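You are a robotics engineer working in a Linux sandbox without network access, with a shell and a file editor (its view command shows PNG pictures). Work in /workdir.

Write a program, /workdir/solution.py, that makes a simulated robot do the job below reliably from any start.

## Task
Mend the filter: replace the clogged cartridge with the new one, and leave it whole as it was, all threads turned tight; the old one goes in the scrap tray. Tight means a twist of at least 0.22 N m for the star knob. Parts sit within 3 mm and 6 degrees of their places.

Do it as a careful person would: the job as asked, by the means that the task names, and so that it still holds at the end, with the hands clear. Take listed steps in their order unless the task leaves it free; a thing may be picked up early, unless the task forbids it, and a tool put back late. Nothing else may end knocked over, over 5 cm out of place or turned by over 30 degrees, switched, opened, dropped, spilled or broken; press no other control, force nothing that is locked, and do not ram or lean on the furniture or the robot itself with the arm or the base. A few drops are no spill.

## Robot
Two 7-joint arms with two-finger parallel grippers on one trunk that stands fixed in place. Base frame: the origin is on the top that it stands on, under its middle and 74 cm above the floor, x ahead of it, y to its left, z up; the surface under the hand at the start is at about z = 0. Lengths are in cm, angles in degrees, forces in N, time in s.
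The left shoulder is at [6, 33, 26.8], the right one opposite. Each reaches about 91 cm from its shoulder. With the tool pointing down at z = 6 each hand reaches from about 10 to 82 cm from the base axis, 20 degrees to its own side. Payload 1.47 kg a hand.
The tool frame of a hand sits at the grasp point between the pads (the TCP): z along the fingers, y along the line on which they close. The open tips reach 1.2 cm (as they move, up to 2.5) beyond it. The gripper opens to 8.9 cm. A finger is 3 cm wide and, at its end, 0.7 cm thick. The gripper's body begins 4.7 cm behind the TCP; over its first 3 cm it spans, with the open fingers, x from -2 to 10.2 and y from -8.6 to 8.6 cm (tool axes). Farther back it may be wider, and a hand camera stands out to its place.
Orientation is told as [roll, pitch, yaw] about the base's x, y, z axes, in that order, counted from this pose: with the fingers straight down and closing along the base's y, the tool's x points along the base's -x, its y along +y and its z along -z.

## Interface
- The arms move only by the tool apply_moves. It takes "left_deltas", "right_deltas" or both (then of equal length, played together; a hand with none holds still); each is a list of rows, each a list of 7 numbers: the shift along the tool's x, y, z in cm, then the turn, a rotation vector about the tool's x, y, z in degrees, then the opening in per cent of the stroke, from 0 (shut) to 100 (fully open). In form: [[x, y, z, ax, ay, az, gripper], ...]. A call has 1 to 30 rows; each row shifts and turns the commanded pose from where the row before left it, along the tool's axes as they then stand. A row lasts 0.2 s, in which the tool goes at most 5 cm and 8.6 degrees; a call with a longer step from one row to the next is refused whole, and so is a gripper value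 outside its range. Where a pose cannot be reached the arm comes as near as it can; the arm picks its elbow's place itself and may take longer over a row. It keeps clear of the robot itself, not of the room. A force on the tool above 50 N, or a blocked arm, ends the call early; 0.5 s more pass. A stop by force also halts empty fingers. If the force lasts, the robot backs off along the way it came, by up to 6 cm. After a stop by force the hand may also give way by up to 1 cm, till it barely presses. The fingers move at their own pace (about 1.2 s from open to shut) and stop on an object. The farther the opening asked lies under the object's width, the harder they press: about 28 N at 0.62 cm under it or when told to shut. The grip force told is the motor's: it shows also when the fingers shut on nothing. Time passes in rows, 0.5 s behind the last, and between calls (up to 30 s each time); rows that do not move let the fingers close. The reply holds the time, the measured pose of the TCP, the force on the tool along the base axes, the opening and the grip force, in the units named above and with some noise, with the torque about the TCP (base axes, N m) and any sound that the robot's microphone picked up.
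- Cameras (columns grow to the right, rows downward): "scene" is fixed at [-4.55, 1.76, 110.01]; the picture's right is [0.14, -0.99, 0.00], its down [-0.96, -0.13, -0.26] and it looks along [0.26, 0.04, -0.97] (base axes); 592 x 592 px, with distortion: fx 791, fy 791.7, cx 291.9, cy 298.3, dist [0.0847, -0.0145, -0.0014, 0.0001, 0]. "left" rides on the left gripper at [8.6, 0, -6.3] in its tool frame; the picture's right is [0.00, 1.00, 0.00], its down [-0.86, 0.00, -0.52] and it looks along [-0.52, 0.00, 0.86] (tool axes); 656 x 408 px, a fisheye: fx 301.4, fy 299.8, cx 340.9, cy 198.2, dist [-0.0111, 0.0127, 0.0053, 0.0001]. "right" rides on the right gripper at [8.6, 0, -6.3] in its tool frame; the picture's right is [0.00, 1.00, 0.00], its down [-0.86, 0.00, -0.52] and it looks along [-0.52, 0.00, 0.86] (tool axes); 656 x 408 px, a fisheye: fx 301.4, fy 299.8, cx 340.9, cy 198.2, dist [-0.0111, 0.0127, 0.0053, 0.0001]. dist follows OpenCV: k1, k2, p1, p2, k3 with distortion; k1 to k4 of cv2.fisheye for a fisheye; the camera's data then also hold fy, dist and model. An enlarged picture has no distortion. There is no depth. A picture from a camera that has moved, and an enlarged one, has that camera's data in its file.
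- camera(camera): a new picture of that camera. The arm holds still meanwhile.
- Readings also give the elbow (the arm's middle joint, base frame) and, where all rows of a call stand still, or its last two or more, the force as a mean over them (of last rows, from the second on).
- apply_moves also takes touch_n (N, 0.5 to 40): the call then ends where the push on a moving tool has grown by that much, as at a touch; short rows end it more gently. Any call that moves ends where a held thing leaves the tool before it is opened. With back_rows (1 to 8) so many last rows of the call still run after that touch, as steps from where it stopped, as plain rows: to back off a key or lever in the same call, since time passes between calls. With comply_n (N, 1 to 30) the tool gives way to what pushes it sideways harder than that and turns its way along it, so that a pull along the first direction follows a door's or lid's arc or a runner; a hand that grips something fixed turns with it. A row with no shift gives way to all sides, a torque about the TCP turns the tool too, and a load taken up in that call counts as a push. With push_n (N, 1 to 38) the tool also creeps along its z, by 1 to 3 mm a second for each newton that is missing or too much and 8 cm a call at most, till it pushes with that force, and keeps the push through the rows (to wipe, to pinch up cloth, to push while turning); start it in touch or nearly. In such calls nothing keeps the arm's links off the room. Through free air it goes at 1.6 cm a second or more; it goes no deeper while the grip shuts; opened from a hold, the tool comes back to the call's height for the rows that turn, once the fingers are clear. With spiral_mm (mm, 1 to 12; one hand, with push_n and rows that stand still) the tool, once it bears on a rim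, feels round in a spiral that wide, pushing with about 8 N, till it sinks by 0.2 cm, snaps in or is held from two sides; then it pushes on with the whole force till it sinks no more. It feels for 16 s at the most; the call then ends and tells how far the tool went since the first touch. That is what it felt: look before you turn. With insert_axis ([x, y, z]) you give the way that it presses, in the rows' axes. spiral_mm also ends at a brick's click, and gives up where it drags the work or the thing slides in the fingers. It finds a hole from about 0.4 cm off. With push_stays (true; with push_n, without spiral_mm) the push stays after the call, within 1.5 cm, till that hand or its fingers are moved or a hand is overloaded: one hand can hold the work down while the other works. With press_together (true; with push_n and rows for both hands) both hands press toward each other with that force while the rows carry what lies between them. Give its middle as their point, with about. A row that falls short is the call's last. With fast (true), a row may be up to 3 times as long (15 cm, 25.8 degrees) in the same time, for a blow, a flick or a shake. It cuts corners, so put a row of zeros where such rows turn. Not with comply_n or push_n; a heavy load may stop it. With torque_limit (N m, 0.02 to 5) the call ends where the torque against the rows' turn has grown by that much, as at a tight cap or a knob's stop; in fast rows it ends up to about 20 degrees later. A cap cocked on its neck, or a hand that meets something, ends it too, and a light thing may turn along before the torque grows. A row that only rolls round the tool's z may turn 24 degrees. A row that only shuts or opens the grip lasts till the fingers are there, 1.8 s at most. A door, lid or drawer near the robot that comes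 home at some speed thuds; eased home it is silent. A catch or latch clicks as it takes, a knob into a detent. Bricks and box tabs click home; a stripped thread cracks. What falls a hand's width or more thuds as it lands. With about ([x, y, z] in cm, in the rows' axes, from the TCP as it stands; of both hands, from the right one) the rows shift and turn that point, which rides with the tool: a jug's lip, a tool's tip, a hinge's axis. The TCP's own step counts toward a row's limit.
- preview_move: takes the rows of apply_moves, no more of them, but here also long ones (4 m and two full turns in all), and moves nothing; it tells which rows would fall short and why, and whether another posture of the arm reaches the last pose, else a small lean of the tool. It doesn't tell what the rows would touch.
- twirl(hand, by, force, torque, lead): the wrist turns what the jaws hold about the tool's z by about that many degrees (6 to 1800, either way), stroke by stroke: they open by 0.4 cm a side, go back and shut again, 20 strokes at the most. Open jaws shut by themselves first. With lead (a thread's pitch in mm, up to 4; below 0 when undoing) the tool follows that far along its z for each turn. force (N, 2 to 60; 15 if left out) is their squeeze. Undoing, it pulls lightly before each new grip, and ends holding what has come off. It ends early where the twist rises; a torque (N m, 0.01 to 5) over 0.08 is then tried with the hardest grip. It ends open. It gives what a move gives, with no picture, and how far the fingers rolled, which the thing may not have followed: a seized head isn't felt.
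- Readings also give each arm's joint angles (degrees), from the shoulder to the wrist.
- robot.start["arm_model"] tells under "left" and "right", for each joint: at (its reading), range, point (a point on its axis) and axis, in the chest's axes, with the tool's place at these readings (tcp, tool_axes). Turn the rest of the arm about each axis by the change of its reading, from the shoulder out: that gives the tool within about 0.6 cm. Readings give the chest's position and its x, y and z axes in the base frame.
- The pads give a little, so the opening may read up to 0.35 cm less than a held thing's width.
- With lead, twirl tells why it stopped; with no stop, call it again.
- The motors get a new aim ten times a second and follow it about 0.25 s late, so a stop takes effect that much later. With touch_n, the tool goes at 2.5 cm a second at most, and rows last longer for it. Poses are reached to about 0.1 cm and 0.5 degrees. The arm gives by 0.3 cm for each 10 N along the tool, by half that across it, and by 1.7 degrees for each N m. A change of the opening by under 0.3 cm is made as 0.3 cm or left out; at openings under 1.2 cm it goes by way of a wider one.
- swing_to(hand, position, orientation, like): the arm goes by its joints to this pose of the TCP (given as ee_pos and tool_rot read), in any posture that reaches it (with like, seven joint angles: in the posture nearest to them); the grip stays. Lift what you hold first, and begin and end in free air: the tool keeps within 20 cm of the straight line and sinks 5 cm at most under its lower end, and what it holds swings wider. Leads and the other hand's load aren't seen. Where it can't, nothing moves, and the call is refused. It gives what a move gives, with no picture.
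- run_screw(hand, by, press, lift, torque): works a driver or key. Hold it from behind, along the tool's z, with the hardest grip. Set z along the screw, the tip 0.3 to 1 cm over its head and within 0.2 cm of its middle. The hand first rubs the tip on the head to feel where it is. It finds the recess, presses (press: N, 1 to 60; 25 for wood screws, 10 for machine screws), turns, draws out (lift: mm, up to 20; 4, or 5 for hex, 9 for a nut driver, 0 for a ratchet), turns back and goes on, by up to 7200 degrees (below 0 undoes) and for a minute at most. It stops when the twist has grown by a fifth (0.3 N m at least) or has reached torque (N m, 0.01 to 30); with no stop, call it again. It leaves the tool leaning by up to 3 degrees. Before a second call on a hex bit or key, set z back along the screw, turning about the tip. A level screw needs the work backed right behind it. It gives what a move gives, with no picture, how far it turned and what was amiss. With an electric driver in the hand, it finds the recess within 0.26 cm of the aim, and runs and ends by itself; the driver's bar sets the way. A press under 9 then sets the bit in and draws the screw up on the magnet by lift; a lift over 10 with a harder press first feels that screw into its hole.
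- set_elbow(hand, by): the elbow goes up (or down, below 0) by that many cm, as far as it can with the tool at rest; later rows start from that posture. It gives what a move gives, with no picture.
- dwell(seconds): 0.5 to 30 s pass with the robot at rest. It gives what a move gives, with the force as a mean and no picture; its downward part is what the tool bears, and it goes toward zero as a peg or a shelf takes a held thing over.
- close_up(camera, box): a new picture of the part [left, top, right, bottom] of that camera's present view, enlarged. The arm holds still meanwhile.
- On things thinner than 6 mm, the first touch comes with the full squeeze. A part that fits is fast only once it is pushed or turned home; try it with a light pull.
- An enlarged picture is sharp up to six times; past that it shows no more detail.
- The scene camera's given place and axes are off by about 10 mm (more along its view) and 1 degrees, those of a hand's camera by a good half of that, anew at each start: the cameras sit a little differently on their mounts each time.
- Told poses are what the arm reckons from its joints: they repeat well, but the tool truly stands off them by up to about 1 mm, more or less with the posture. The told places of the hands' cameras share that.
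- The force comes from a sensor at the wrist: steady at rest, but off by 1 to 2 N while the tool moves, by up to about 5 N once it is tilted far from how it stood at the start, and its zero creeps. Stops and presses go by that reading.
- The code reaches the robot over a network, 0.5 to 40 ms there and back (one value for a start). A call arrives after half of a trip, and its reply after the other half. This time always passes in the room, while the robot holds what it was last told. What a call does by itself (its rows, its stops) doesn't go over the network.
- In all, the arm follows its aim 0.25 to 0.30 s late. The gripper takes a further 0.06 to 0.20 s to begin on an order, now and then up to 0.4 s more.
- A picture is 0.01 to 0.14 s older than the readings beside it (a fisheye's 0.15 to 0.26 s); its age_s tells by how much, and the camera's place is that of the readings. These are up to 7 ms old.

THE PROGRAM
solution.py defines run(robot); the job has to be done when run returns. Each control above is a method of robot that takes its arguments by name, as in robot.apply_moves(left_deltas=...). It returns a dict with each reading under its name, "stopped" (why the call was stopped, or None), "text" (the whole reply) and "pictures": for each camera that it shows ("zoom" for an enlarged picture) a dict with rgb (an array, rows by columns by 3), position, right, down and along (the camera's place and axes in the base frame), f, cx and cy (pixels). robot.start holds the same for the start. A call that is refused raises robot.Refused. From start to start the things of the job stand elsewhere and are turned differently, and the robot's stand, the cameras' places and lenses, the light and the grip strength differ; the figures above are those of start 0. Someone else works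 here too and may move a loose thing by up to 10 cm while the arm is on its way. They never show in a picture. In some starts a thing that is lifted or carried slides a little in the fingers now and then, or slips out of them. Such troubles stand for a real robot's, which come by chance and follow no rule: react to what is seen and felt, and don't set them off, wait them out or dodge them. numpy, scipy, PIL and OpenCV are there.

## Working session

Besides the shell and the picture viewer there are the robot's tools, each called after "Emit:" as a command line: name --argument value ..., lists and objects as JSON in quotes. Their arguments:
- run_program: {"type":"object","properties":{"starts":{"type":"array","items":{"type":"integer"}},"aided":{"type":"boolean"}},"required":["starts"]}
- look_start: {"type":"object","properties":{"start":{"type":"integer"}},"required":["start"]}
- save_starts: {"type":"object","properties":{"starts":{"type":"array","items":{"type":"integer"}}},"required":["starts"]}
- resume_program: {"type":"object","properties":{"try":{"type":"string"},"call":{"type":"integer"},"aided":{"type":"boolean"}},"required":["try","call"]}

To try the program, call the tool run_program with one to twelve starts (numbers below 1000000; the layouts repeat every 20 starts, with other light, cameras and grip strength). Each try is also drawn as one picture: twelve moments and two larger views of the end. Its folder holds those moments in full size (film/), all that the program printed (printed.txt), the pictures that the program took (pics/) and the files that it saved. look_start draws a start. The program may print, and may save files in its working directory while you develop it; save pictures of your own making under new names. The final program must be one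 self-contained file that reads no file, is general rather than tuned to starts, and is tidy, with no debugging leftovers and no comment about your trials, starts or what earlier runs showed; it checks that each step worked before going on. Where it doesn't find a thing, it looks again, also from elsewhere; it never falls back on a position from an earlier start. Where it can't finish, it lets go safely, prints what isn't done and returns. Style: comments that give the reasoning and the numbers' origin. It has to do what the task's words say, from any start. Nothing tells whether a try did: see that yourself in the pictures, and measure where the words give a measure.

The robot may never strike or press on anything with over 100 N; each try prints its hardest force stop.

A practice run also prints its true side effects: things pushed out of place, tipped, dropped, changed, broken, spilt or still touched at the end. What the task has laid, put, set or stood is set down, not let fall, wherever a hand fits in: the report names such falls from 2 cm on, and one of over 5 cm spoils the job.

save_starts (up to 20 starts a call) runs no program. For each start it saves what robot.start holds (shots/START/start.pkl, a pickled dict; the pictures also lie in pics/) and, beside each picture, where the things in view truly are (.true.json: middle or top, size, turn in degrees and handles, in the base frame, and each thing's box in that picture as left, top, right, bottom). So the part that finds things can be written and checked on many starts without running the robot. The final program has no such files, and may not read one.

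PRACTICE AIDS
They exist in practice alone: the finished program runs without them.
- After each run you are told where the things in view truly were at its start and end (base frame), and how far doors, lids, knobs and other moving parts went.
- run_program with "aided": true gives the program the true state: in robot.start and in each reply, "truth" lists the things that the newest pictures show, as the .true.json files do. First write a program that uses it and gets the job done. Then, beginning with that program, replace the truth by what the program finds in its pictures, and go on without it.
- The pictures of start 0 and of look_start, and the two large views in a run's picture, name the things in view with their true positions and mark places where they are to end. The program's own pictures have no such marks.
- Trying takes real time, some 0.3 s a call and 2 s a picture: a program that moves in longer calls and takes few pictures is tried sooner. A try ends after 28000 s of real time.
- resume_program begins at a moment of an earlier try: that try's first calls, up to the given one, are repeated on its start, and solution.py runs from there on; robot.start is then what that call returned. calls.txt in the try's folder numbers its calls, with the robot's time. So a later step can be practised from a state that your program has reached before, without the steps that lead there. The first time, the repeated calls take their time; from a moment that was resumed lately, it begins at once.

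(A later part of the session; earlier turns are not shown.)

View /workdir/v/m0.png

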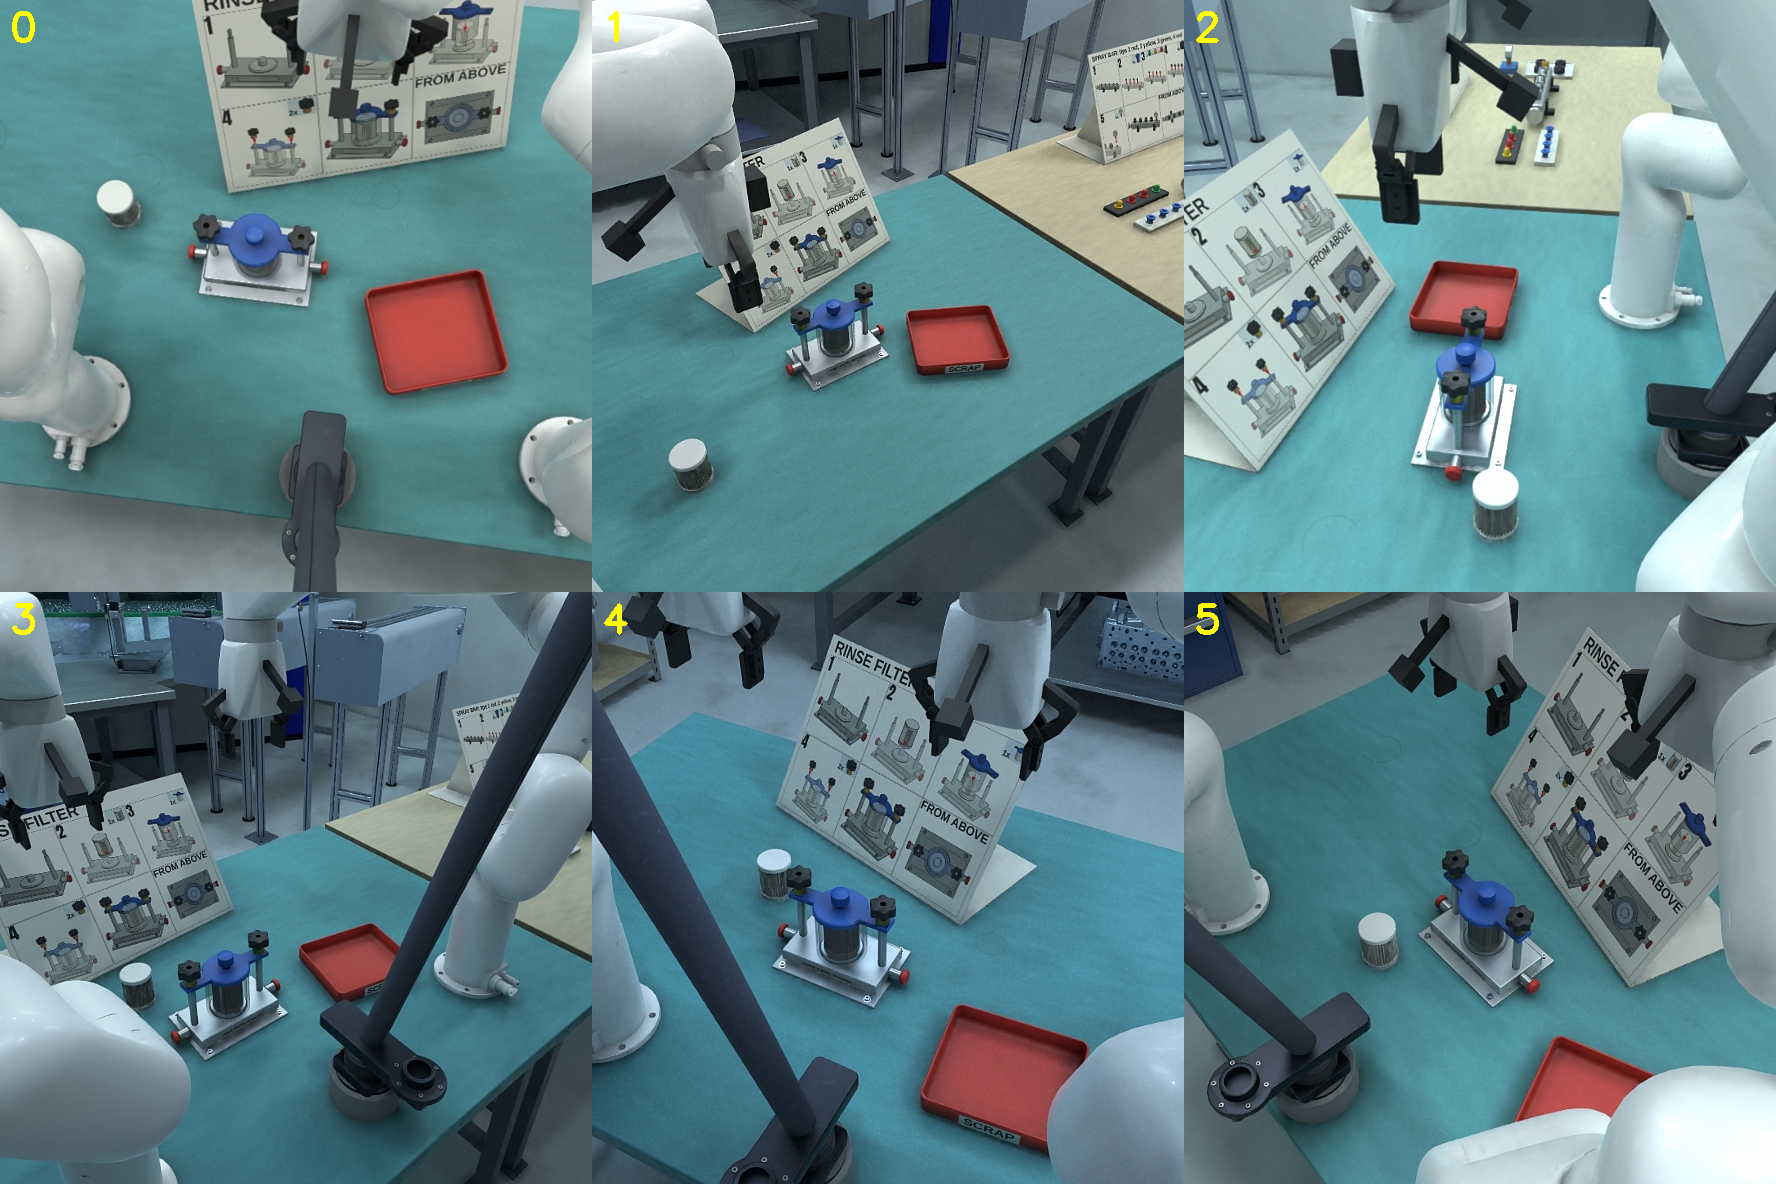

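View /workdir/v/m1.png

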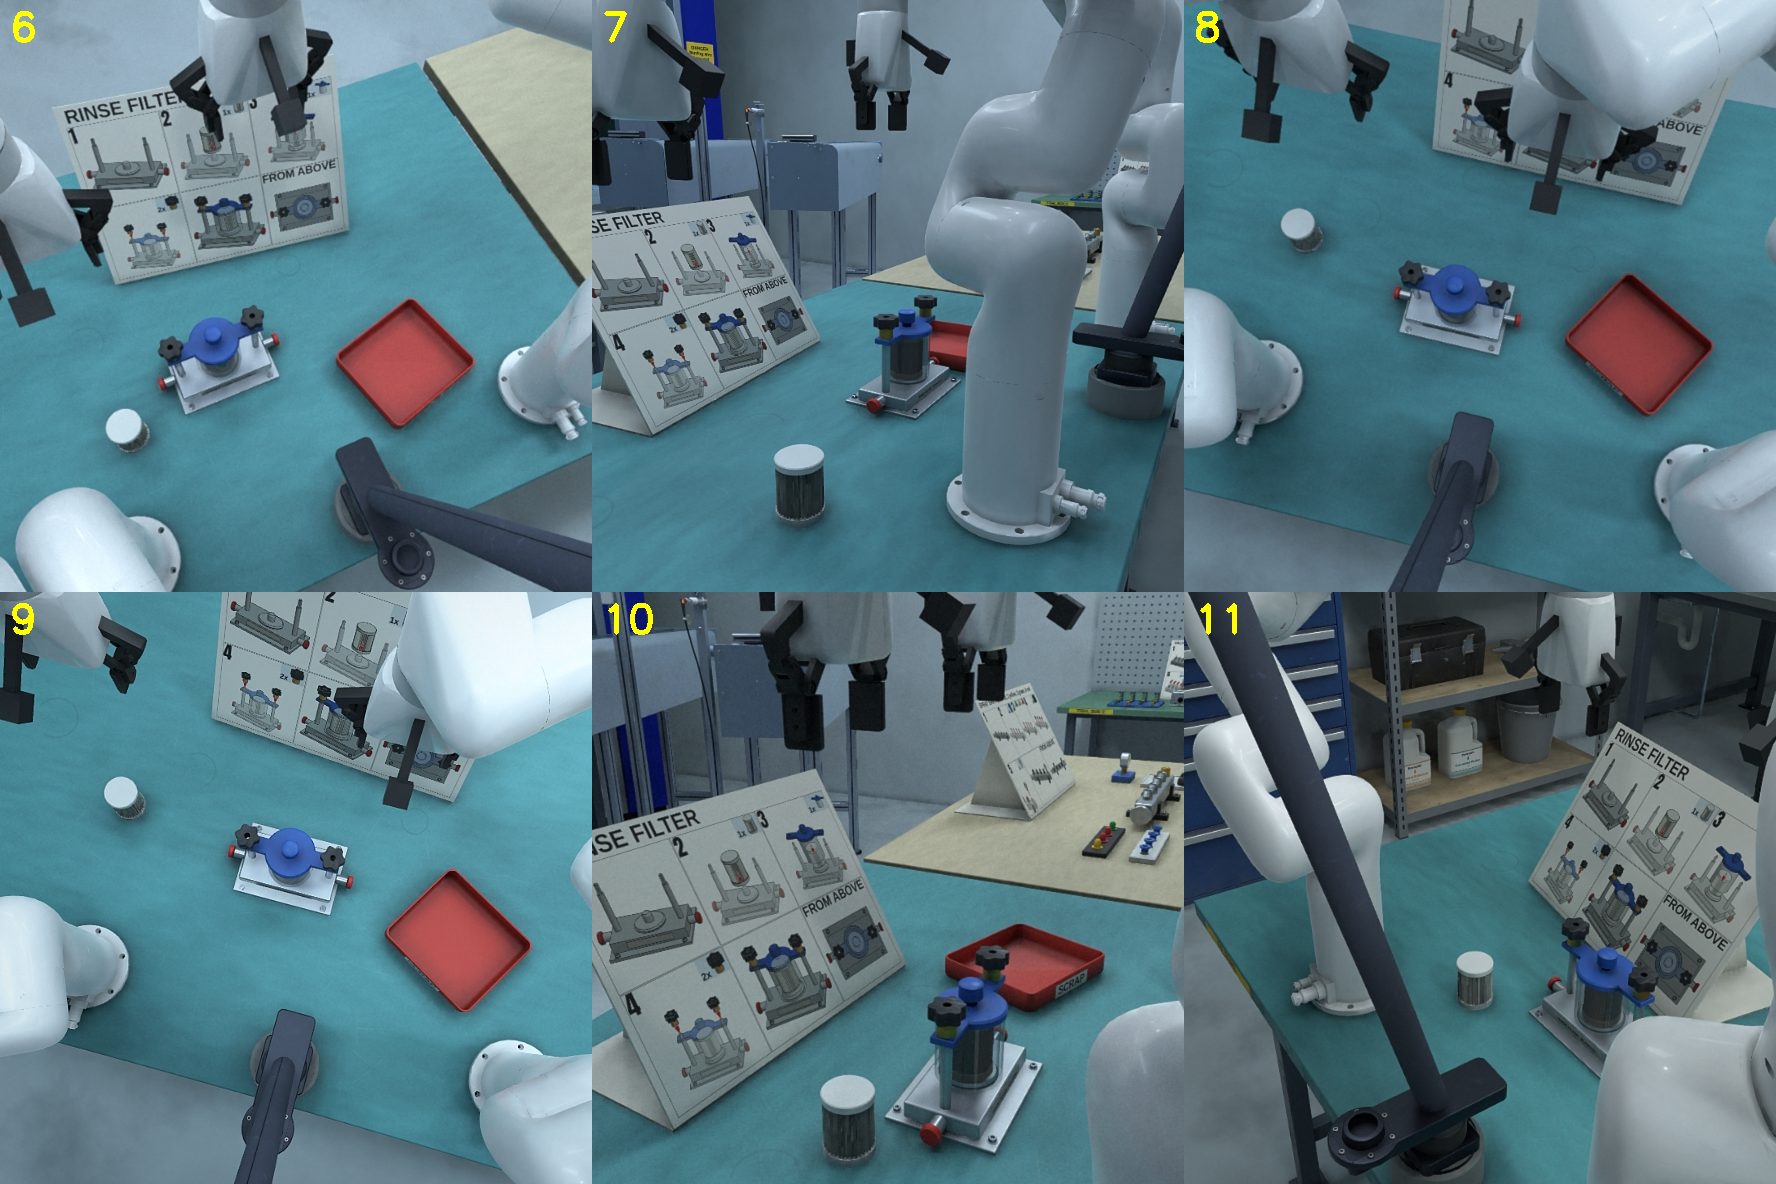

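View /workdir/v/m2.png

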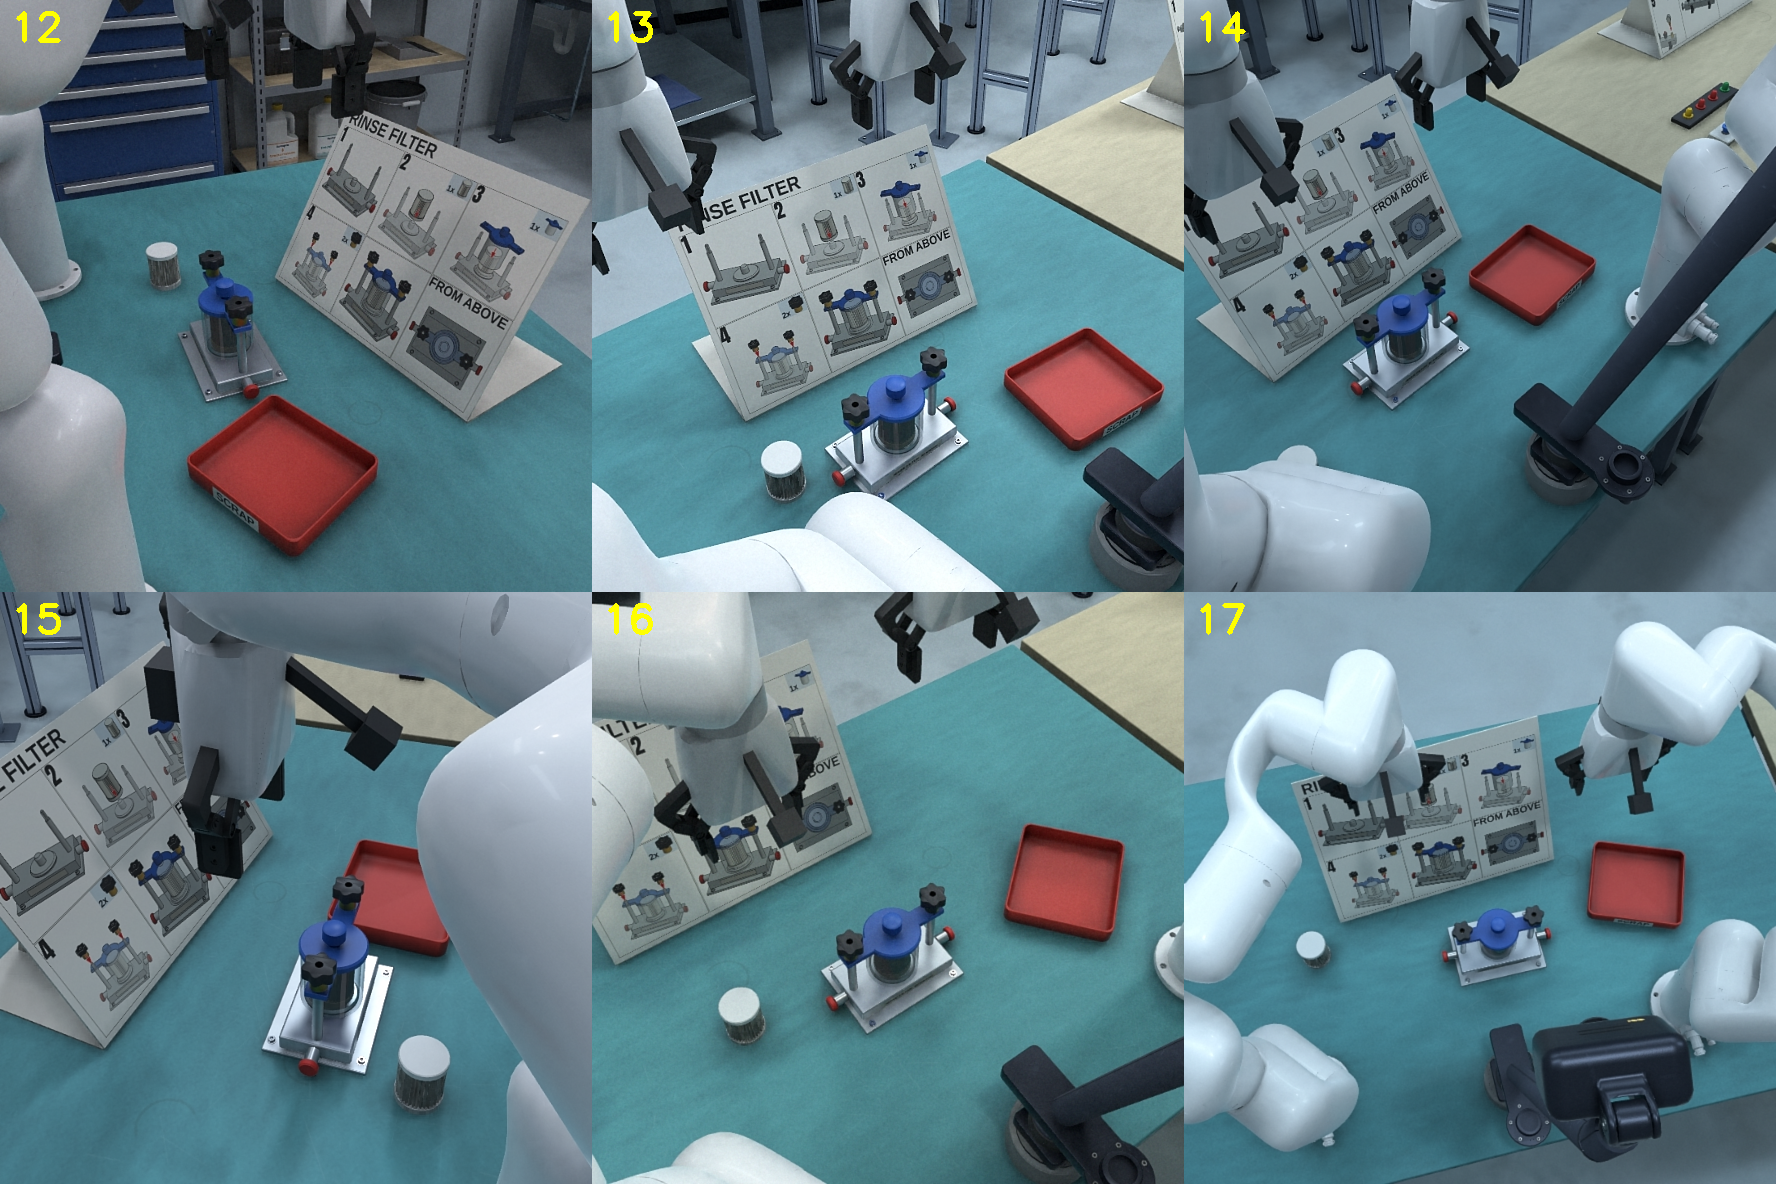

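```bash
cd /workdir; python3 - <<'E'
import json,pickle
for s in range(20):
    T={}
    for c in ['scene','left','right']:
        for t in json.load(open(f'/workdir/shots/{s}/pics/000_{c}.true.json'))['things']:
            if 'centre' in t: T[(t['name'],tuple(t['centre']))]=t
    print('--',s)
    for k in sorted(T):
        t=T[k]; print('   ',t['name'],t['centre'],t['size'],t['yaw'],t['foot_top_z'], {a:b for a,b in t.items() if a not in('name','centre','size','yaw','foot_top_z','box','tilt')} or '')
E
```

```text
-- 0
    cartridge [34.2, 32.8, 3.2] [5.0, 5.0, 6.4] 28.0 [0.0, 6.4] 
    clogged cartridge [29.0, 12.0, 6.2] [5.0, 5.0, 6.4] -90.0 [3.0, 9.4] 
    filter cover [29.0, 12.0, 7.7] [14.8, 7.4, 10.5] -90.0 [2.4, 12.9] 
    leaflet [54.5, 0.7, 13.3] [42.0, 19.3, 26.5] -73.0 [0.0, 26.5] 
    scrap tray [21.6, -13.9, 1.5] [17.0, 15.0, 3.0] -72.0 [0.0, 3.0] 
    star knob [29.0, 5.8, 12.0] [3.4, 3.4, 3.0] -90.0 [10.5, 13.5] 
    star knob [29.0, 18.2, 12.0] [3.4, 3.4, 3.0] -90.0 [10.5, 13.5] 
-- 1
    cartridge [23.1, -16.8, 3.2] [5.0, 5.0, 6.4] 68.0 [0.0, 6.4] 
    clogged cartridge [53.0, -6.0, 6.2] [5.0, 5.0, 6.4] 0.0 [3.0, 9.4] 
    filter cover [53.0, -6.0, 7.7] [14.8, 7.4, 10.5] 0.0 [2.4, 12.9] 
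    leaflet [59.2, 23.1, 13.3] [42.0, 19.3, 26.5] 18.0 [0.0, 26.5] 
    star knob [46.8, -6.0, 12.0] [3.4, 3.4, 3.0] 0.0 [10.5, 13.5] 
    star knob [59.2, -6.0, 12.0] [3.4, 3.4, 3.0] 0.0 [10.5, 13.5] 
-- 2
    cartridge [23.3, 11.6, 3.2] [5.0, 5.0, 6.4] -44.0 [0.0, 6.4] 
    clogged cartridge [29.0, -3.0, 6.2] [5.0, 5.0, 6.4] -90.0 [3.0, 9.4] 
    filter cover [29.0, -3.0, 7.7] [14.8, 7.4, 10.5] -90.0 [2.4, 12.9] 
    leaflet [59.2, -13.3, 13.3] [42.0, 19.3, 26.5] -98.0 [0.0, 26.5] 
    scrap tray [33.7, -29.1, 1.5] [17.0, 15.0, 3.0] -92.0 [0.0, 3.0] 
    star knob [29.0, -9.2, 12.0] [3.4, 3.4, 3.0] -90.0 [10.5, 13.5] 
    star knob [29.0, 3.2, 12.0] [3.4, 3.4, 3.0] -90.0 [10.5, 13.5] 
-- 3
    cartridge [36.2, 16.7, 3.2] [5.0, 5.0, 6.4] 149.0 [0.0, 6.4] 
    clogged cartridge [24.0, 7.0, 6.2] [5.0, 5.0, 6.4] -90.0 [3.0, 9.4] 
    filter cover [24.0, 7.0, 7.7] [14.8, 7.4, 10.5] -90.0 [2.4, 12.9] 
    leaflet [56.8, 10.9, 13.3] [42.0, 19.3, 26.5] -84.0 [0.0, 26.5] 
    scrap tray [19.9, -18.3, 1.5] [17.0, 15.0, 3.0] -101.0 [0.0, 3.0] 
    star knob [24.0, 0.8, 12.0] [3.4, 3.4, 3.0] -90.0 [10.5, 13.5] 
    star knob [24.0, 13.2, 12.0] [3.4, 3.4, 3.0] -90.0 [10.5, 13.5] 
-- 4
    cartridge [37.0, 27.9, 3.2] [5.0, 5.0, 6.4] -174.0 [0.0, 6.4] 
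    clogged cartridge [29.0, 12.0, 6.2] [5.0, 5.0, 6.4] -90.0 [3.0, 9.4] 
    filter cover [29.0, 12.0, 7.7] [14.8, 7.4, 10.5] -90.0 [2.4, 12.9] 
    leaflet [58.3, 17.3, 13.3] [42.0, 19.3, 26.5] -107.0 [0.0, 26.5] 
    scrap tray [20.6, -15.0, 1.5] [17.0, 15.0, 3.0] -84.0 [0.0, 3.0] 
    star knob [29.0, 5.8, 12.0] [3.4, 3.4, 3.0] -90.0 [10.5, 13.5] 
    star knob [29.0, 18.2, 12.0] [3.4, 3.4, 3.0] -90.0 [10.5, 13.5] 
-- 5
    cartridge [17.3, 10.7, 3.2] [5.0, 5.0, 6.4] 130.0 [0.0, 6.4] 
    clogged cartridge [29.0, 2.0, 6.2] [5.0, 5.0, 6.4] -90.0 [3.0, 9.4] 
    filter cover [29.0, 2.0, 7.7] [14.8, 7.4, 10.5] -90.0 [2.4, 12.9] 
    leaflet [54.1, 2.2, 13.3] [42.0, 19.3, 26.5] -105.0 [0.0, 26.5] 
    scrap tray [22.2, -25.7, 1.5] [17.0, 15.0, 3.0] -67.0 [0.0, 3.0] 
    star knob [29.0, -4.2, 12.0] [3.4, 3.4, 3.0] -90.0 [10.5, 13.5] 
    star knob [29.0, 8.2, 12.0] [3.4, 3.4, 3.0] -90.0 [10.5, 13.5] 
-- 6
    cartridge [23.3, 28.2, 3.2] [5.0, 5.0, 6.4] -108.0 [0.0, 6.4] 
    clogged cartridge [29.0, 12.0, 6.2] [5.0, 5.0, 6.4] -90.0 [3.0, 9.4] 
    filter cover [29.0, 12.0, 7.7] [14.8, 7.4, 10.5] -90.0 [2.4, 12.9] 
    leaflet [56.2, 1.3, 13.3] [42.0, 19.3, 26.5] -98.0 [0.0, 26.5] 
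    star knob [29.0, 5.8, 12.0] [3.4, 3.4, 3.0] -90.0 [10.5, 13.5] 
    star knob [29.0, 18.2, 12.0] [3.4, 3.4, 3.0] -90.0 [10.5, 13.5] 
-- 7
    cartridge [24.0, 44.7, 3.2] [5.0, 5.0, 6.4] -17.0 [0.0, 6.4] 
    clogged cartridge [29.0, 12.0, 6.2] [5.0, 5.0, 6.4] -90.0 [3.0, 9.4] 
    filter cover [29.0, 12.0, 7.7] [14.8, 7.4, 10.5] -90.0 [2.4, 12.9] 
    leaflet [61.5, 21.0, 13.3] [42.0, 19.3, 26.5] -85.0 [0.0, 26.5] 
    scrap tray [30.3, -7.6, 1.5] [17.0, 15.0, 3.0] -87.0 [0.0, 3.0] 
    star knob [29.0, 5.8, 12.0] [3.4, 3.4, 3.0] -90.0 [10.5, 13.5] 
    star knob [29.0, 18.2, 12.0] [3.4, 3.4, 3.0] -90.0 [10.5, 13.5] 
-- 8
    cartridge [29.8, 33.4, 3.2] [5.0, 5.0, 6.4] -90.0 [0.0, 6.4] 
    clogged cartridge [24.0, 7.0, 6.2] [5.0, 5.0, 6.4] -90.0 [3.0, 9.4] 
    filter cover [24.0, 7.0, 7.7] [14.8, 7.4, 10.5] -90.0 [2.4, 12.9] 
    leaflet [59.4, -3.3, 13.3] [42.0, 19.3, 26.5] -91.0 [0.0, 26.5] 
    scrap tray [24.7, -20.9, 1.5] [17.0, 15.0, 3.0] -121.0 [0.0, 3.0] 
    star knob [24.0, 0.8, 12.0] [3.4, 3.4, 3.0] -90.0 [10.5, 13.5] 
    star knob [24.0, 13.2, 12.0] [3.4, 3.4, 3.0] -90.0 [10.5, 13.5] 
-- 9
    cartridge [32.4, 34.8, 3.2] [5.0, 5.0, 6.4] -7.0 [0.0, 6.4] 
    clogged cartridge [29.0, 7.0, 6.2] [5.0, 5.0, 6.4] -90.0 [3.0, 9.4] 
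    filter cover [29.0, 7.0, 7.7] [14.8, 7.4, 10.5] -90.0 [2.4, 12.9] 
    leaflet [57.8, 4.5, 13.3] [42.0, 19.3, 26.5] -95.0 [0.0, 26.5] 
    scrap tray [24.5, -20.5, 1.5] [17.0, 15.0, 3.0] -121.0 [0.0, 3.0] 
    star knob [29.0, 0.8, 12.0] [3.4, 3.4, 3.0] -90.0 [10.5, 13.5] 
    star knob [29.0, 13.2, 12.0] [3.4, 3.4, 3.0] -90.0 [10.5, 13.5] 
-- 10
    cartridge [35.8, 15.0, 3.2] [5.0, 5.0, 6.4] 106.0 [0.0, 6.4] 
    clogged cartridge [29.0, 2.0, 6.2] [5.0, 5.0, 6.4] -90.0 [3.0, 9.4] 
    filter cover [29.0, 2.0, 7.7] [14.8, 7.4, 10.5] -90.0 [2.4, 12.9] 
    leaflet [59.1, -1.4, 13.3] [42.0, 19.3, 26.5] -97.0 [0.0, 26.5] 
    scrap tray [31.7, -26.2, 1.5] [17.0, 15.0, 3.0] -110.0 [0.0, 3.0] 
    star knob [29.0, -4.2, 12.0] [3.4, 3.4, 3.0] -90.0 [10.5, 13.5] 
    star knob [29.0, 8.2, 12.0] [3.4, 3.4, 3.0] -90.0 [10.5, 13.5] 
-- 11
    cartridge [18.9, 21.5, 3.2] [5.0, 5.0, 6.4] 49.0 [0.0, 6.4] 
    clogged cartridge [29.0, 7.0, 6.2] [5.0, 5.0, 6.4] -90.0 [3.0, 9.4] 
    filter cover [29.0, 7.0, 7.7] [14.8, 7.4, 10.5] -90.0 [2.4, 12.9] 
    leaflet [49.5, 19.7, 13.3] [42.0, 19.3, 26.5] -99.0 [0.0, 26.5] 
    scrap tray [29.3, -17.8, 1.5] [17.0, 15.0, 3.0] -96.0 [0.0, 3.0] 
    star knob [29.0, 0.8, 12.0] [3.4, 3.4, 3.0] -90.0 [10.5, 13.5] 
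    star knob [29.0, 13.2, 12.0] [3.4, 3.4, 3.0] -90.0 [10.5, 13.5] 
-- 12
    cartridge [24.9, 25.0, 3.2] [5.0, 5.0, 6.4] -70.0 [0.0, 6.4] 
    clogged cartridge [29.0, 2.0, 6.2] [5.0, 5.0, 6.4] -90.0 [3.0, 9.4] 
    filter cover [29.0, 2.0, 7.7] [14.8, 7.4, 10.5] -90.0 [2.4, 12.9] 
    leaflet [56.6, 0.9, 13.3] [42.0, 19.3, 26.5] -75.0 [0.0, 26.5] 
    scrap tray [28.2, -21.2, 1.5] [17.0, 15.0, 3.0] -63.0 [0.0, 3.0] 
    star knob [29.0, -4.2, 12.0] [3.4, 3.4, 3.0] -90.0 [10.5, 13.5] 
    star knob [29.0, 8.2, 12.0] [3.4, 3.4, 3.0] -90.0 [10.5, 13.5] 
-- 13
    cartridge [33.2, 26.9, 3.2] [5.0, 5.0, 6.4] 146.0 [0.0, 6.4] 
    clogged cartridge [29.0, 12.0, 6.2] [5.0, 5.0, 6.4] -90.0 [3.0, 9.4] 
    filter cover [29.0, 12.0, 7.7] [14.8, 7.4, 10.5] -90.0 [2.4, 12.9] 
    leaflet [53.5, 4.2, 13.3] [42.0, 19.3, 26.5] -94.0 [0.0, 26.5] 
    star knob [29.0, 5.8, 12.0] [3.4, 3.4, 3.0] -90.0 [10.5, 13.5] 
    star knob [29.0, 18.2, 12.0] [3.4, 3.4, 3.0] -90.0 [10.5, 13.5] 
-- 14
    cartridge [22.5, 25.5, 3.2] [5.0, 5.0, 6.4] 36.0 [0.0, 6.4] 
    clogged cartridge [29.0, 2.0, 6.2] [5.0, 5.0, 6.4] -90.0 [3.0, 9.4] 
    filter cover [29.0, 2.0, 7.7] [14.8, 7.4, 10.5] -90.0 [2.4, 12.9] 
    leaflet [50.3, -1.3, 13.3] [42.0, 19.3, 26.5] -86.0 [0.0, 26.5] 
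    scrap tray [26.6, -24.1, 1.5] [17.0, 15.0, 3.0] -85.0 [0.0, 3.0] 
    star knob [29.0, -4.2, 12.0] [3.4, 3.4, 3.0] -90.0 [10.5, 13.5] 
    star knob [29.0, 8.2, 12.0] [3.4, 3.4, 3.0] -90.0 [10.5, 13.5] 
-- 15
    cartridge [17.6, 15.5, 3.2] [5.0, 5.0, 6.4] 103.0 [0.0, 6.4] 
    clogged cartridge [29.0, 7.0, 6.2] [5.0, 5.0, 6.4] -90.0 [3.0, 9.4] 
    filter cover [29.0, 7.0, 7.7] [14.8, 7.4, 10.5] -90.0 [2.4, 12.9] 
    leaflet [57.5, -2.6, 13.3] [42.0, 19.3, 26.5] -98.0 [0.0, 26.5] 
    scrap tray [25.0, -12.7, 1.5] [17.0, 15.0, 3.0] -91.0 [0.0, 3.0] 
    star knob [29.0, 0.8, 12.0] [3.4, 3.4, 3.0] -90.0 [10.5, 13.5] 
    star knob [29.0, 13.2, 12.0] [3.4, 3.4, 3.0] -90.0 [10.5, 13.5] 
-- 16
    cartridge [33.1, 22.2, 3.2] [5.0, 5.0, 6.4] 134.0 [0.0, 6.4] 
    clogged cartridge [29.0, 2.0, 6.2] [5.0, 5.0, 6.4] -90.0 [3.0, 9.4] 
    filter cover [29.0, 2.0, 7.7] [14.8, 7.4, 10.5] -90.0 [2.4, 12.9] 
    leaflet [60.9, 11.3, 13.3] [42.0, 19.3, 26.5] -90.0 [0.0, 26.5] 
    star knob [29.0, -4.2, 12.0] [3.4, 3.4, 3.0] -90.0 [10.5, 13.5] 
    star knob [29.0, 8.2, 12.0] [3.4, 3.4, 3.0] -90.0 [10.5, 13.5] 
-- 17
    cartridge [30.0, 29.1, 3.2] [5.0, 5.0, 6.4] 19.0 [0.0, 6.4] 
    clogged cartridge [24.0, -3.0, 6.2] [5.0, 5.0, 6.4] -90.0 [3.0, 9.4] 
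    filter cover [24.0, -3.0, 7.7] [14.8, 7.4, 10.5] -90.0 [2.4, 12.9] 
    leaflet [46.4, 3.8, 13.3] [42.0, 19.3, 26.5] -85.0 [0.0, 26.5] 
    scrap tray [29.5, -31.1, 1.5] [17.0, 15.0, 3.0] -111.0 [0.0, 3.0] 
    star knob [24.0, -9.2, 12.0] [3.4, 3.4, 3.0] -90.0 [10.5, 13.5] 
    star knob [24.0, 3.2, 12.0] [3.4, 3.4, 3.0] -90.0 [10.5, 13.5] 
-- 18
    cartridge [16.7, 23.1, 3.2] [5.0, 5.0, 6.4] -67.0 [0.0, 6.4] 
    clogged cartridge [24.0, -8.0, 6.2] [5.0, 5.0, 6.4] -90.0 [3.0, 9.4] 
    filter cover [24.0, -8.0, 7.7] [14.8, 7.4, 10.5] -90.0 [2.4, 12.9] 
    leaflet [58.8, 3.4, 13.3] [42.0, 19.3, 26.5] -88.0 [0.0, 26.5] 
    scrap tray [24.7, -32.1, 1.5] [17.0, 15.0, 3.0] -97.0 [0.0, 3.0] 
    star knob [24.0, -14.2, 12.0] [3.4, 3.4, 3.0] -90.0 [10.5, 13.5] 
    star knob [24.0, -1.8, 12.0] [3.4, 3.4, 3.0] -90.0 [10.5, 13.5] 
-- 19
    cartridge [22.4, 25.1, 3.2] [5.0, 5.0, 6.4] -44.0 [0.0, 6.4] 
    clogged cartridge [29.0, 2.0, 6.2] [5.0, 5.0, 6.4] -90.0 [3.0, 9.4] 
    filter cover [29.0, 2.0, 7.7] [14.8, 7.4, 10.5] -90.0 [2.4, 12.9] 
    leaflet [55.8, 3.4, 13.3] [42.0, 19.3, 26.5] -97.0 [0.0, 26.5] 
    scrap tray [29.0, -21.8, 1.5] [17.0, 15.0, 3.0] -83.0 [0.0, 3.0] 
    star knob [29.0, -4.2, 12.0] [3.4, 3.4, 3.0] -90.0 [10.5, 13.5] 
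    star knob [29.0, 8.2, 12.0] [3.4, 3.4, 3.0] -90.0 [10.5, 13.5] 
```

```bash
cd /workdir; cat > lib0.py <<'E'
import numpy as np, cv2, pickle, time
from scipy.spatial.transform import Rotation as Rot
R0=np.diag([-1.,1.,-1.])
def rot_of(rpy): return Rot.from_euler('xyz',rpy,degrees=True).as_matrix()@R0
def down(yaw=0,pitch=0,roll=0): return rot_of([roll,pitch,yaw])
class Arm:
    def __init__(s,robot,name,S):
        s.r=robot; s.n=name; s.S=S
        s.p=np.array(S['last'][name+'_ee_pos'],float); s.R=rot_of(S['last'][name+'_tool_rot']); s.g=min(100,S['last'][name+'_finger_gap']/8.88*100)
    def sync(s):
        s.p=np.array(s.S['last'][s.n+'_ee_pos'],float); s.R=rot_of(s.S['last'][s.n+'_tool_rot'])
    def rows(s,p,R,g,step=4.5,ang=8):
        n=max(1,int(np.ceil(np.linalg.norm(p-s.p)/step)),int(np.ceil(np.degrees(Rot.from_matrix(s.R.T@R).magnitude())/ang)))
        rv=Rot.from_matrix(s.R.T@R).as_rotvec()/n
        out=[];Rc=s.R.copy()
        for i in range(n):
            out.append([*map(float,Rc.T@((p-s.p)/n)),*map(float,np.degrees(rv)),float(g)])
            Rc=Rc@Rot.from_rotvec(rv).as_matrix()
        return out
    def go(s,p=None,R=None,g=None,step=4.5,still=0,**kw):
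        s.sync()
        p=s.p if p is None else np.array(p,float); R=s.R if R is None else R
        if g is not None: s.g=g
        rows=s.rows(p,R,s.g,step)+[[0,0,0,0,0,0,s.g]]*still
        for i in range(0,len(rows),30):
            r=s.r.apply_moves(**{s.n+'_deltas':rows[i:i+30]},**kw); s.S['last']=r
            if r['stopped']: break
        s.sync()
        return r
def brief(r,h):
    return ' '.join(f"{k[len(h)+1:]}={r[k]}" for k in r if k.startswith(h+'_'))+f" stopped={r['stopped']}"
def save(name,pic):
    cv2.imwrite(name+'.png',pic['rgb'][...,::-1]); pickle.dump(pic,open(name+'.pkl','wb'))
E
cat lib0.py > solution.py; cat >> solution.py <<'E'
def run(robot):
    S={'last':robot.start}
    print([m for m in dir(robot) if not m.startswith('_')])
    L=Arm(robot,'left',S); Rr=Arm(robot,'right',S)
    t0=time.time()
    r=Rr.go([35,-25,38],down(0)); print(r['text'], list(r['pictures']), list(r), time.time()-t0)
    r=L.go([32,12,30],down(0)); print(r['text'], list(r['pictures']))
    r=robot.camera(camera='left'); print(r['text'], list(r['pictures']))
    r=L.go([32,12,20],down(0)); 
    r=robot.camera(camera='left')
    r=robot.close_up(camera='left',box=[200,0,480,200]); print(r['text'], {k:(v if k!='rgb' else v.shape) for k,v in r['pictures']['zoom'].items()})
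    r=L.go([32,12,30],down(0,-30)); 
    r=robot.camera(camera='left')
    r=robot.close_up(camera='left',box=[200,50,480,300])
    r=L.go([32,12,22],down(90,0)); 
    r=robot.camera(camera='left')
    r=L.go([34,33,20],down(0,0)); 
    r=robot.camera(camera='left')
    r=L.go([30,45,30],down(0,0)); 
    for b in ([190,0,350,100],[300,0,520,100],[200,80,360,200],[340,60,520,180],[180,190,340,320],[90,170,150,235]):
        r=robot.close_up(camera='scene',box=b)
    print(r['text'], {k:(v if k!='rgb' else v.shape) for k,v in r['pictures']['zoom'].items()})
    print(r.get('truth'))
E
```

```text
(no output)
```

Emit:
run_program --starts '[0]' --aided true

```text
start 0: the program ran to its end; ended at 12 s after 20 calls; force stops 0; side effects: none; picture: runs/002_start0/film.png
truly, at the start (base frame, cm): cartridge middle [34.2, 32.8, 3.2], turned 28.0 degrees; filter cover middle [29.0, 12.0, 7.7], turned -90.0 degrees; star knob middle [29.0, 18.2, 12.0], turned -90.0 degrees; star knob middle [29.0, 5.8, 12.0], turned -90.0 degrees; clogged cartridge middle [29.0, 12.0, 6.2], turned -90.0 degrees; scrap tray top [21.6, -13.9, 0.4], turned -72.0 degrees; leaflet middle [54.5, 0.7, 13.3], turned -73.0 degrees; scrap tray middle [21.6, -13.9, 1.5], turned -72.0 degrees
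truly, at the end (base frame, cm): cartridge middle [34.2, 32.8, 3.2], turned 28.0 degrees; filter cover middle [29.0, 12.0, 7.7], turned -90.0 degrees; star knob middle [29.0, 18.2, 12.0], turned -90.0 degrees; star knob middle [29.0, 5.8, 12.0], turned -90.0 degrees; clogged cartridge middle [29.0, 12.0, 6.2], turned -90.0 degrees; scrap tray top [21.6, -13.9, 0.4], turned -72.0 degrees; scrap tray middle [21.6, -13.9, 1.5], turned -72.0 degrees; leaflet middle [54.5, 0.7, 13.3], turned -73.0 degrees
ight_elbow', "right joints allow a turn about the tool's z of", 'chest position', 'chest axes', 'truth', 'pictures'] 1.1692004203796387
time: 6.2
left_ee_pos: [31.99, 11.94, 29.88]
left_tool_rot: [0.4, 0.0, -0.1]
left_force: [0.2, -0.1, 0.0]
left_ft_torque: [-0.02, 0.03, 0.01]
left_finger_gap: 8.88
left_grasp_force: 0.0
left_joint angles: [-90.6, -104.2, 30.6, 120.9, 65.6, 147.2, 143.0]
left_elbow: [9.0, 3.5, 23.98]
right_ee_pos: [35.0, -25.05, 38.01]
right_tool_rot: [0.0, 0.0, 0.1]
right_force: [0.0, -0.2, 0.2]
right_ft_torque: [0.02, 0.0, -0.01]
right_finger_gap: 8.88
right_grasp_force: 0.1
right_joint angles: [31.4, -33.9, -10.7, 121.8, -5.9, 91.7, -157.8]
right_elbow: [-3.81, -40.11, 54.0]
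left joints allow a turn about the tool's z of: [0.0, -30.0]
chest position: [0.02, -0.01, 26.8]
chest axes: [[1.0, 0.0, 0.0], [0.0, 1.0, 0.0], [0.0, 0.0, 1.0]] []
taken ['left']
1.81 times; it has an f, cx and cy of its own {'position': array([23.41, 12.  , 31.16]), 'right': array([-0.0013,  1.    ,  0.001 ]), 'down': array([8.556e-01, 5.000e-04, 5.177e-01]), 'along': array([ 0.5177,  0.0016, -0.8556]), 'f': 545.2, 'cx': 330.4, 'cy': 559.8, 'age_s': 0.157, 'rgb': (656, 656, 3)}
9.16 times; it has an f, cx and cy of its own {'position': array([ -4.55,   1.76, 110.01]), 'right': array([ 0.1387, -0.9903,  0.    ]), 'down': array([-0.9566, -0.1339, -0.2587]), 'along': array([ 0.2562,  0.0359, -0.966 ]), 'f': 7248.5, 'cx': 1862.4, 'cy': 1167.5, 'age_s': 0.062, 'rgb': (592, 592, 3)}
[{'name': 'cartridge', 'centre': [34.2, 32.8, 3.2], 'size': [5.0, 5.0, 6.4], 'yaw': 28.0, 'tilt': 0, 'foot_top_z': [0.0, 6.4]}, {'name': 'filter cover', 'centre': [29.0, 12.0, 7.7], 'size': [14.8, 7.4, 10.5], 'yaw': -90.0, 'tilt': 0, 'foot_top_z': [2.4, 12.9]}, {'name': 'star knob', 'centre': [29.0, 18.2, 12.0], 'size': [3.4, 3.4, 3.0], 'yaw': -90.0, 'tilt': 0, 'foot_top_z': [10.5, 13.5]}, {'name': 'star knob', 'centre': [29.0, 5.8, 12.0], 'size': [3.4, 3.4, 3.0], 'yaw': -90.0, 'tilt': 0, 'foot_top_z': [10.5, 13.5]}, {'name': 'clogged cartridge', 'centre': [29.0, 12.0, 6.2], 'size': [5.0, 5.0, 6.4], 'yaw': -90.0, 'tilt': 0, 'foot_top_z': [3.0, 9.4]}, {'name': 'scrap tray', 'top': [21.6, -13.9, 0.4], 'size': [15.8, 13.8], 'yaw': -72.0}, {'name': 'scrap tray', 'centre': [21.6, -13.9, 1.5], 'size': [17.0, 15.0, 3.0], 'yaw': -72.0, 'tilt': 0, 'foot_top_z': [0.0, 3.0]}, {'name': 'leaflet', 'centre': [54.5, 0.7, 13.3], 'size': [42.0, 19.3, 26.5], 'yaw': -73.0, 'tilt': 0, 'foot_top_z': [0.0, 26.5]}]
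```

```bash
cd /workdir; ls -R runs/002_start0; cat runs/002_start0/printed.txt | cut -c1-900 | head -30; cat runs/002_start0/calls.txt | cut -c1-300
```

```text
runs/002_start0:
calls.txt
film
film.png
pics
printed.txt
solution.py

runs/002_start0/film:
00_0s.png
01_0s.png
02_6s.png
03_6s.png
04_6s.png
05_6s.png
06_12s.png
07_12s.png
08_12s.png
09_12s.png
10_12s.png
11_12s.png

runs/002_start0/pics:
000_left.json
000_left.png
000_right.json
000_right.png
000_scene.json
000_scene.png
004_left.json
004_left.png
006_left.json
006_left.png
007_zoom.json
007_zoom.png
009_left.json
009_left.png
010_zoom.json
010_zoom.png
012_left.json
012_left.png
014_left.json
014_left.png
017_zoom.json
017_zoom.png
018_zoom.json
018_zoom.png
019_zoom.json
019_zoom.png
020_zoom.json
020_zoom.png
021_zoom.json
021_zoom.png
022_zoom.json
022_zoom.png
['Refused', 'start']
time: 2.2
left_ee_pos: [23.32, 69.11, 40.73]
left_tool_rot: [0.0, 0.0, 0.0]
left_force: [-0.1, -0.1, -0.1]
left_ft_torque: [0.02, 0.0, 0.01]
left_finger_gap: 8.88
left_grasp_force: 0.0
left_joint angles: [-88.7, -14.1, 20.2, 101.1, 4.8, 92.1, 111.1]
left_elbow: [7.81, 30.6, 56.4]
right_ee_pos: [34.97, -25.09, 37.98]
right_tool_rot: [0.1, 0.0, 0.1]
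right_force: [-0.1, 0.0, 0.4]
right_ft_torque: [-0.01, -0.01, -0.01]
right_finger_gap: 8.88
right_grasp_force: 0.1
right_joint angles: [31.4, -34.0, -10.7, 121.9, -5.9, 91.7, -157.8]
right_elbow: [-3.81, -40.21, 53.97]
right joints allow a turn about the tool's z of: [360.0, -100.0]
chest position: [0.02, -0.01, 26.8]
chest axes: [[1.0, -0.0001, 0.0], [0.0001, 1.0, 0.0], [0.0, 0.0, 1.0]] [] ['stopped', 'text', 'time', 'left_ee_pos', 'left_tool_rot', 'left_force', 'left_ft_torque', 'left_finger_gap', 'left_grasp_force', 'left_joint angles', 'left_elbow', 'right_ee_pos', 'right_tool_rot', 'right_force', 'right_ft_torque', 'right_finger_gap', 'right_grasp_force', 'right_joint angles', 'right_elbow', "right joints allow a turn about the tool's z of", 'chest position', 'chest axes', 'truth', 'pictures'] 1.1692004203796387
time: 6.2
left_ee_pos: [31.99, 11.94, 29.88]
left_tool_rot: [0.4, 0.0, -0.1]
left_force: [0.2, -0.1, 0.0]
left_ft_torque: [-0.02, 0.03, 0.01]
left_finger_gap: 8.88
left_grasp_force: 0.0
left_joint angles: [-90.6, -104.2, 30.6, 120.9, 65.6, 147.2, 143.0]
left_elbow: [9.0, 3.5, 23.98]
1 2.2 s apply_moves
2 6.2 s apply_moves
3 6.2 s camera
4 7.2 s apply_moves
5 7.2 s camera
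6 7.2 s close_up
7 8.0 s apply_moves
8 8.0 s camera
9 8.0 s close_up
10 8.8 s apply_moves
11 8.8 s camera
12 10.5 s apply_moves
13 10.5 s camera
14 12.0 s apply_moves
15 12.0 s close_up
16 12.0 s close_up
17 12.0 s close_up
18 12.0 s close_up
19 12.0 s close_up
20 12.1 s close_up
```

View /workdir/runs/002_start0/film.png

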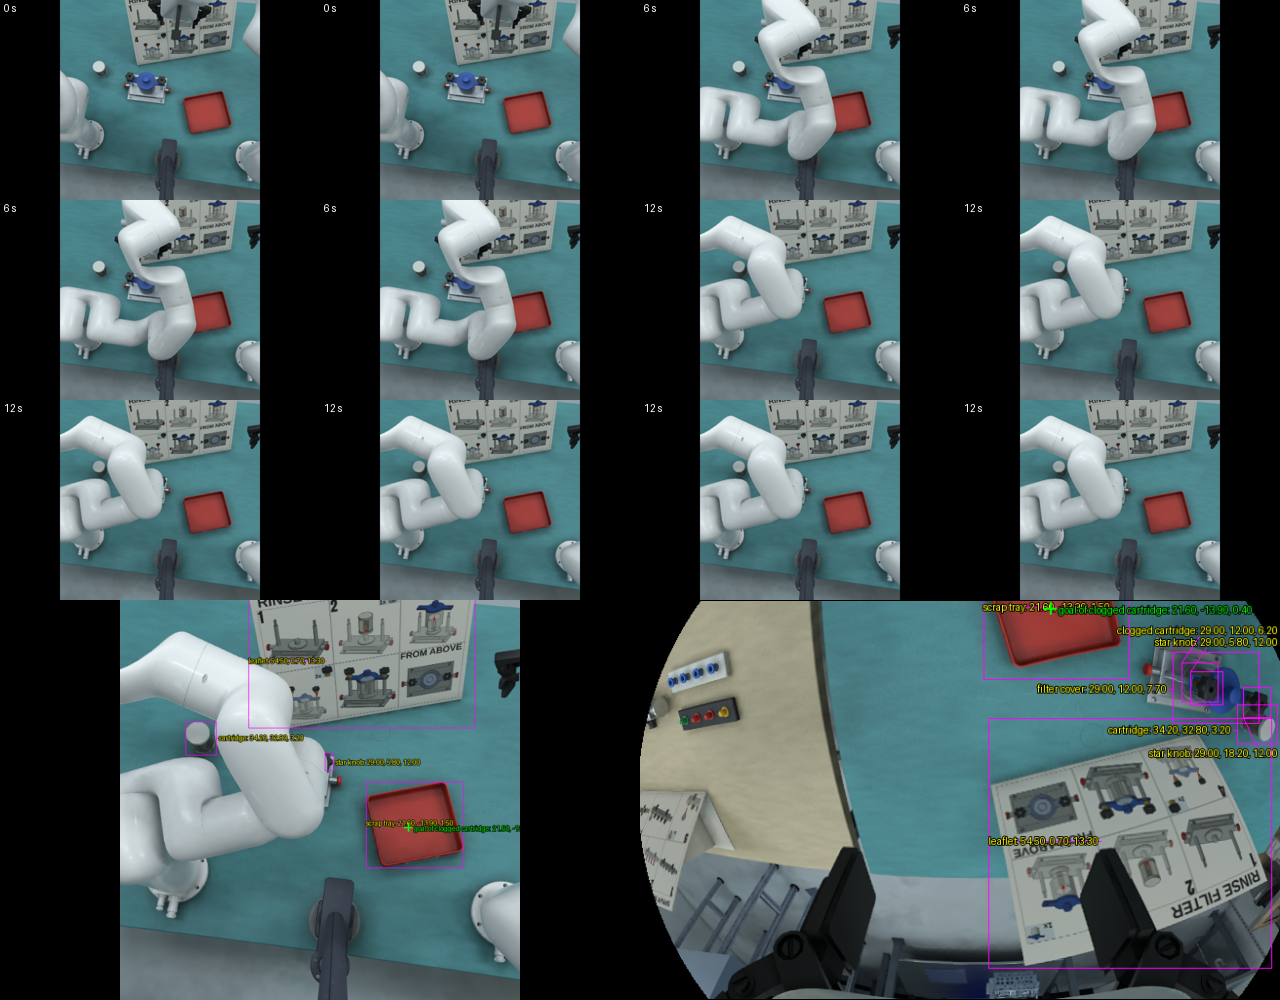

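```bash
cd /workdir; cat > mk.py <<'E'
import sys,cv2,numpy as np
def mont(files,out,cols=2,h=None):
    ims=[cv2.imread(f) if isinstance(f,str) else f for f in files]
    if h: ims=[cv2.resize(i,(int(i.shape[1]*h/i.shape[0]),h),interpolation=cv2.INTER_AREA) for i in ims]
    H=max(i.shape[0] for i in ims);W=max(i.shape[1] for i in ims)
    rows=(len(ims)+cols-1)//cols
    M=np.zeros((rows*H,cols*W,3),np.uint8)
    for k,i in enumerate(ims):
        i=i.copy()
        if isinstance(files[k],str): cv2.putText(i,files[k].split('/')[-1][:-4],(4,14),0,0.5,(0,255,255),1)
        M[k//cols*H:k//cols*H+i.shape[0],k%cols*W:k%cols*W+i.shape[1]]=i
    cv2.imwrite(out,M)
if __name__=='__main__':
    mont(sys.argv[3:],sys.argv[1],int(sys.argv[2]))
E
P=runs/002_start0/pics; python3 mk.py v/a.png 2 $P/004_left.png $P/006_left.png $P/009_left.png $P/012_left.png;python3 mk.py v/b.png 3 $P/007_zoom.png $P/010_zoom.png $P/018_zoom.png $P/019_zoom.png $P/020_zoom.png $P/022_zoom.png
```

```text
(no output)
```

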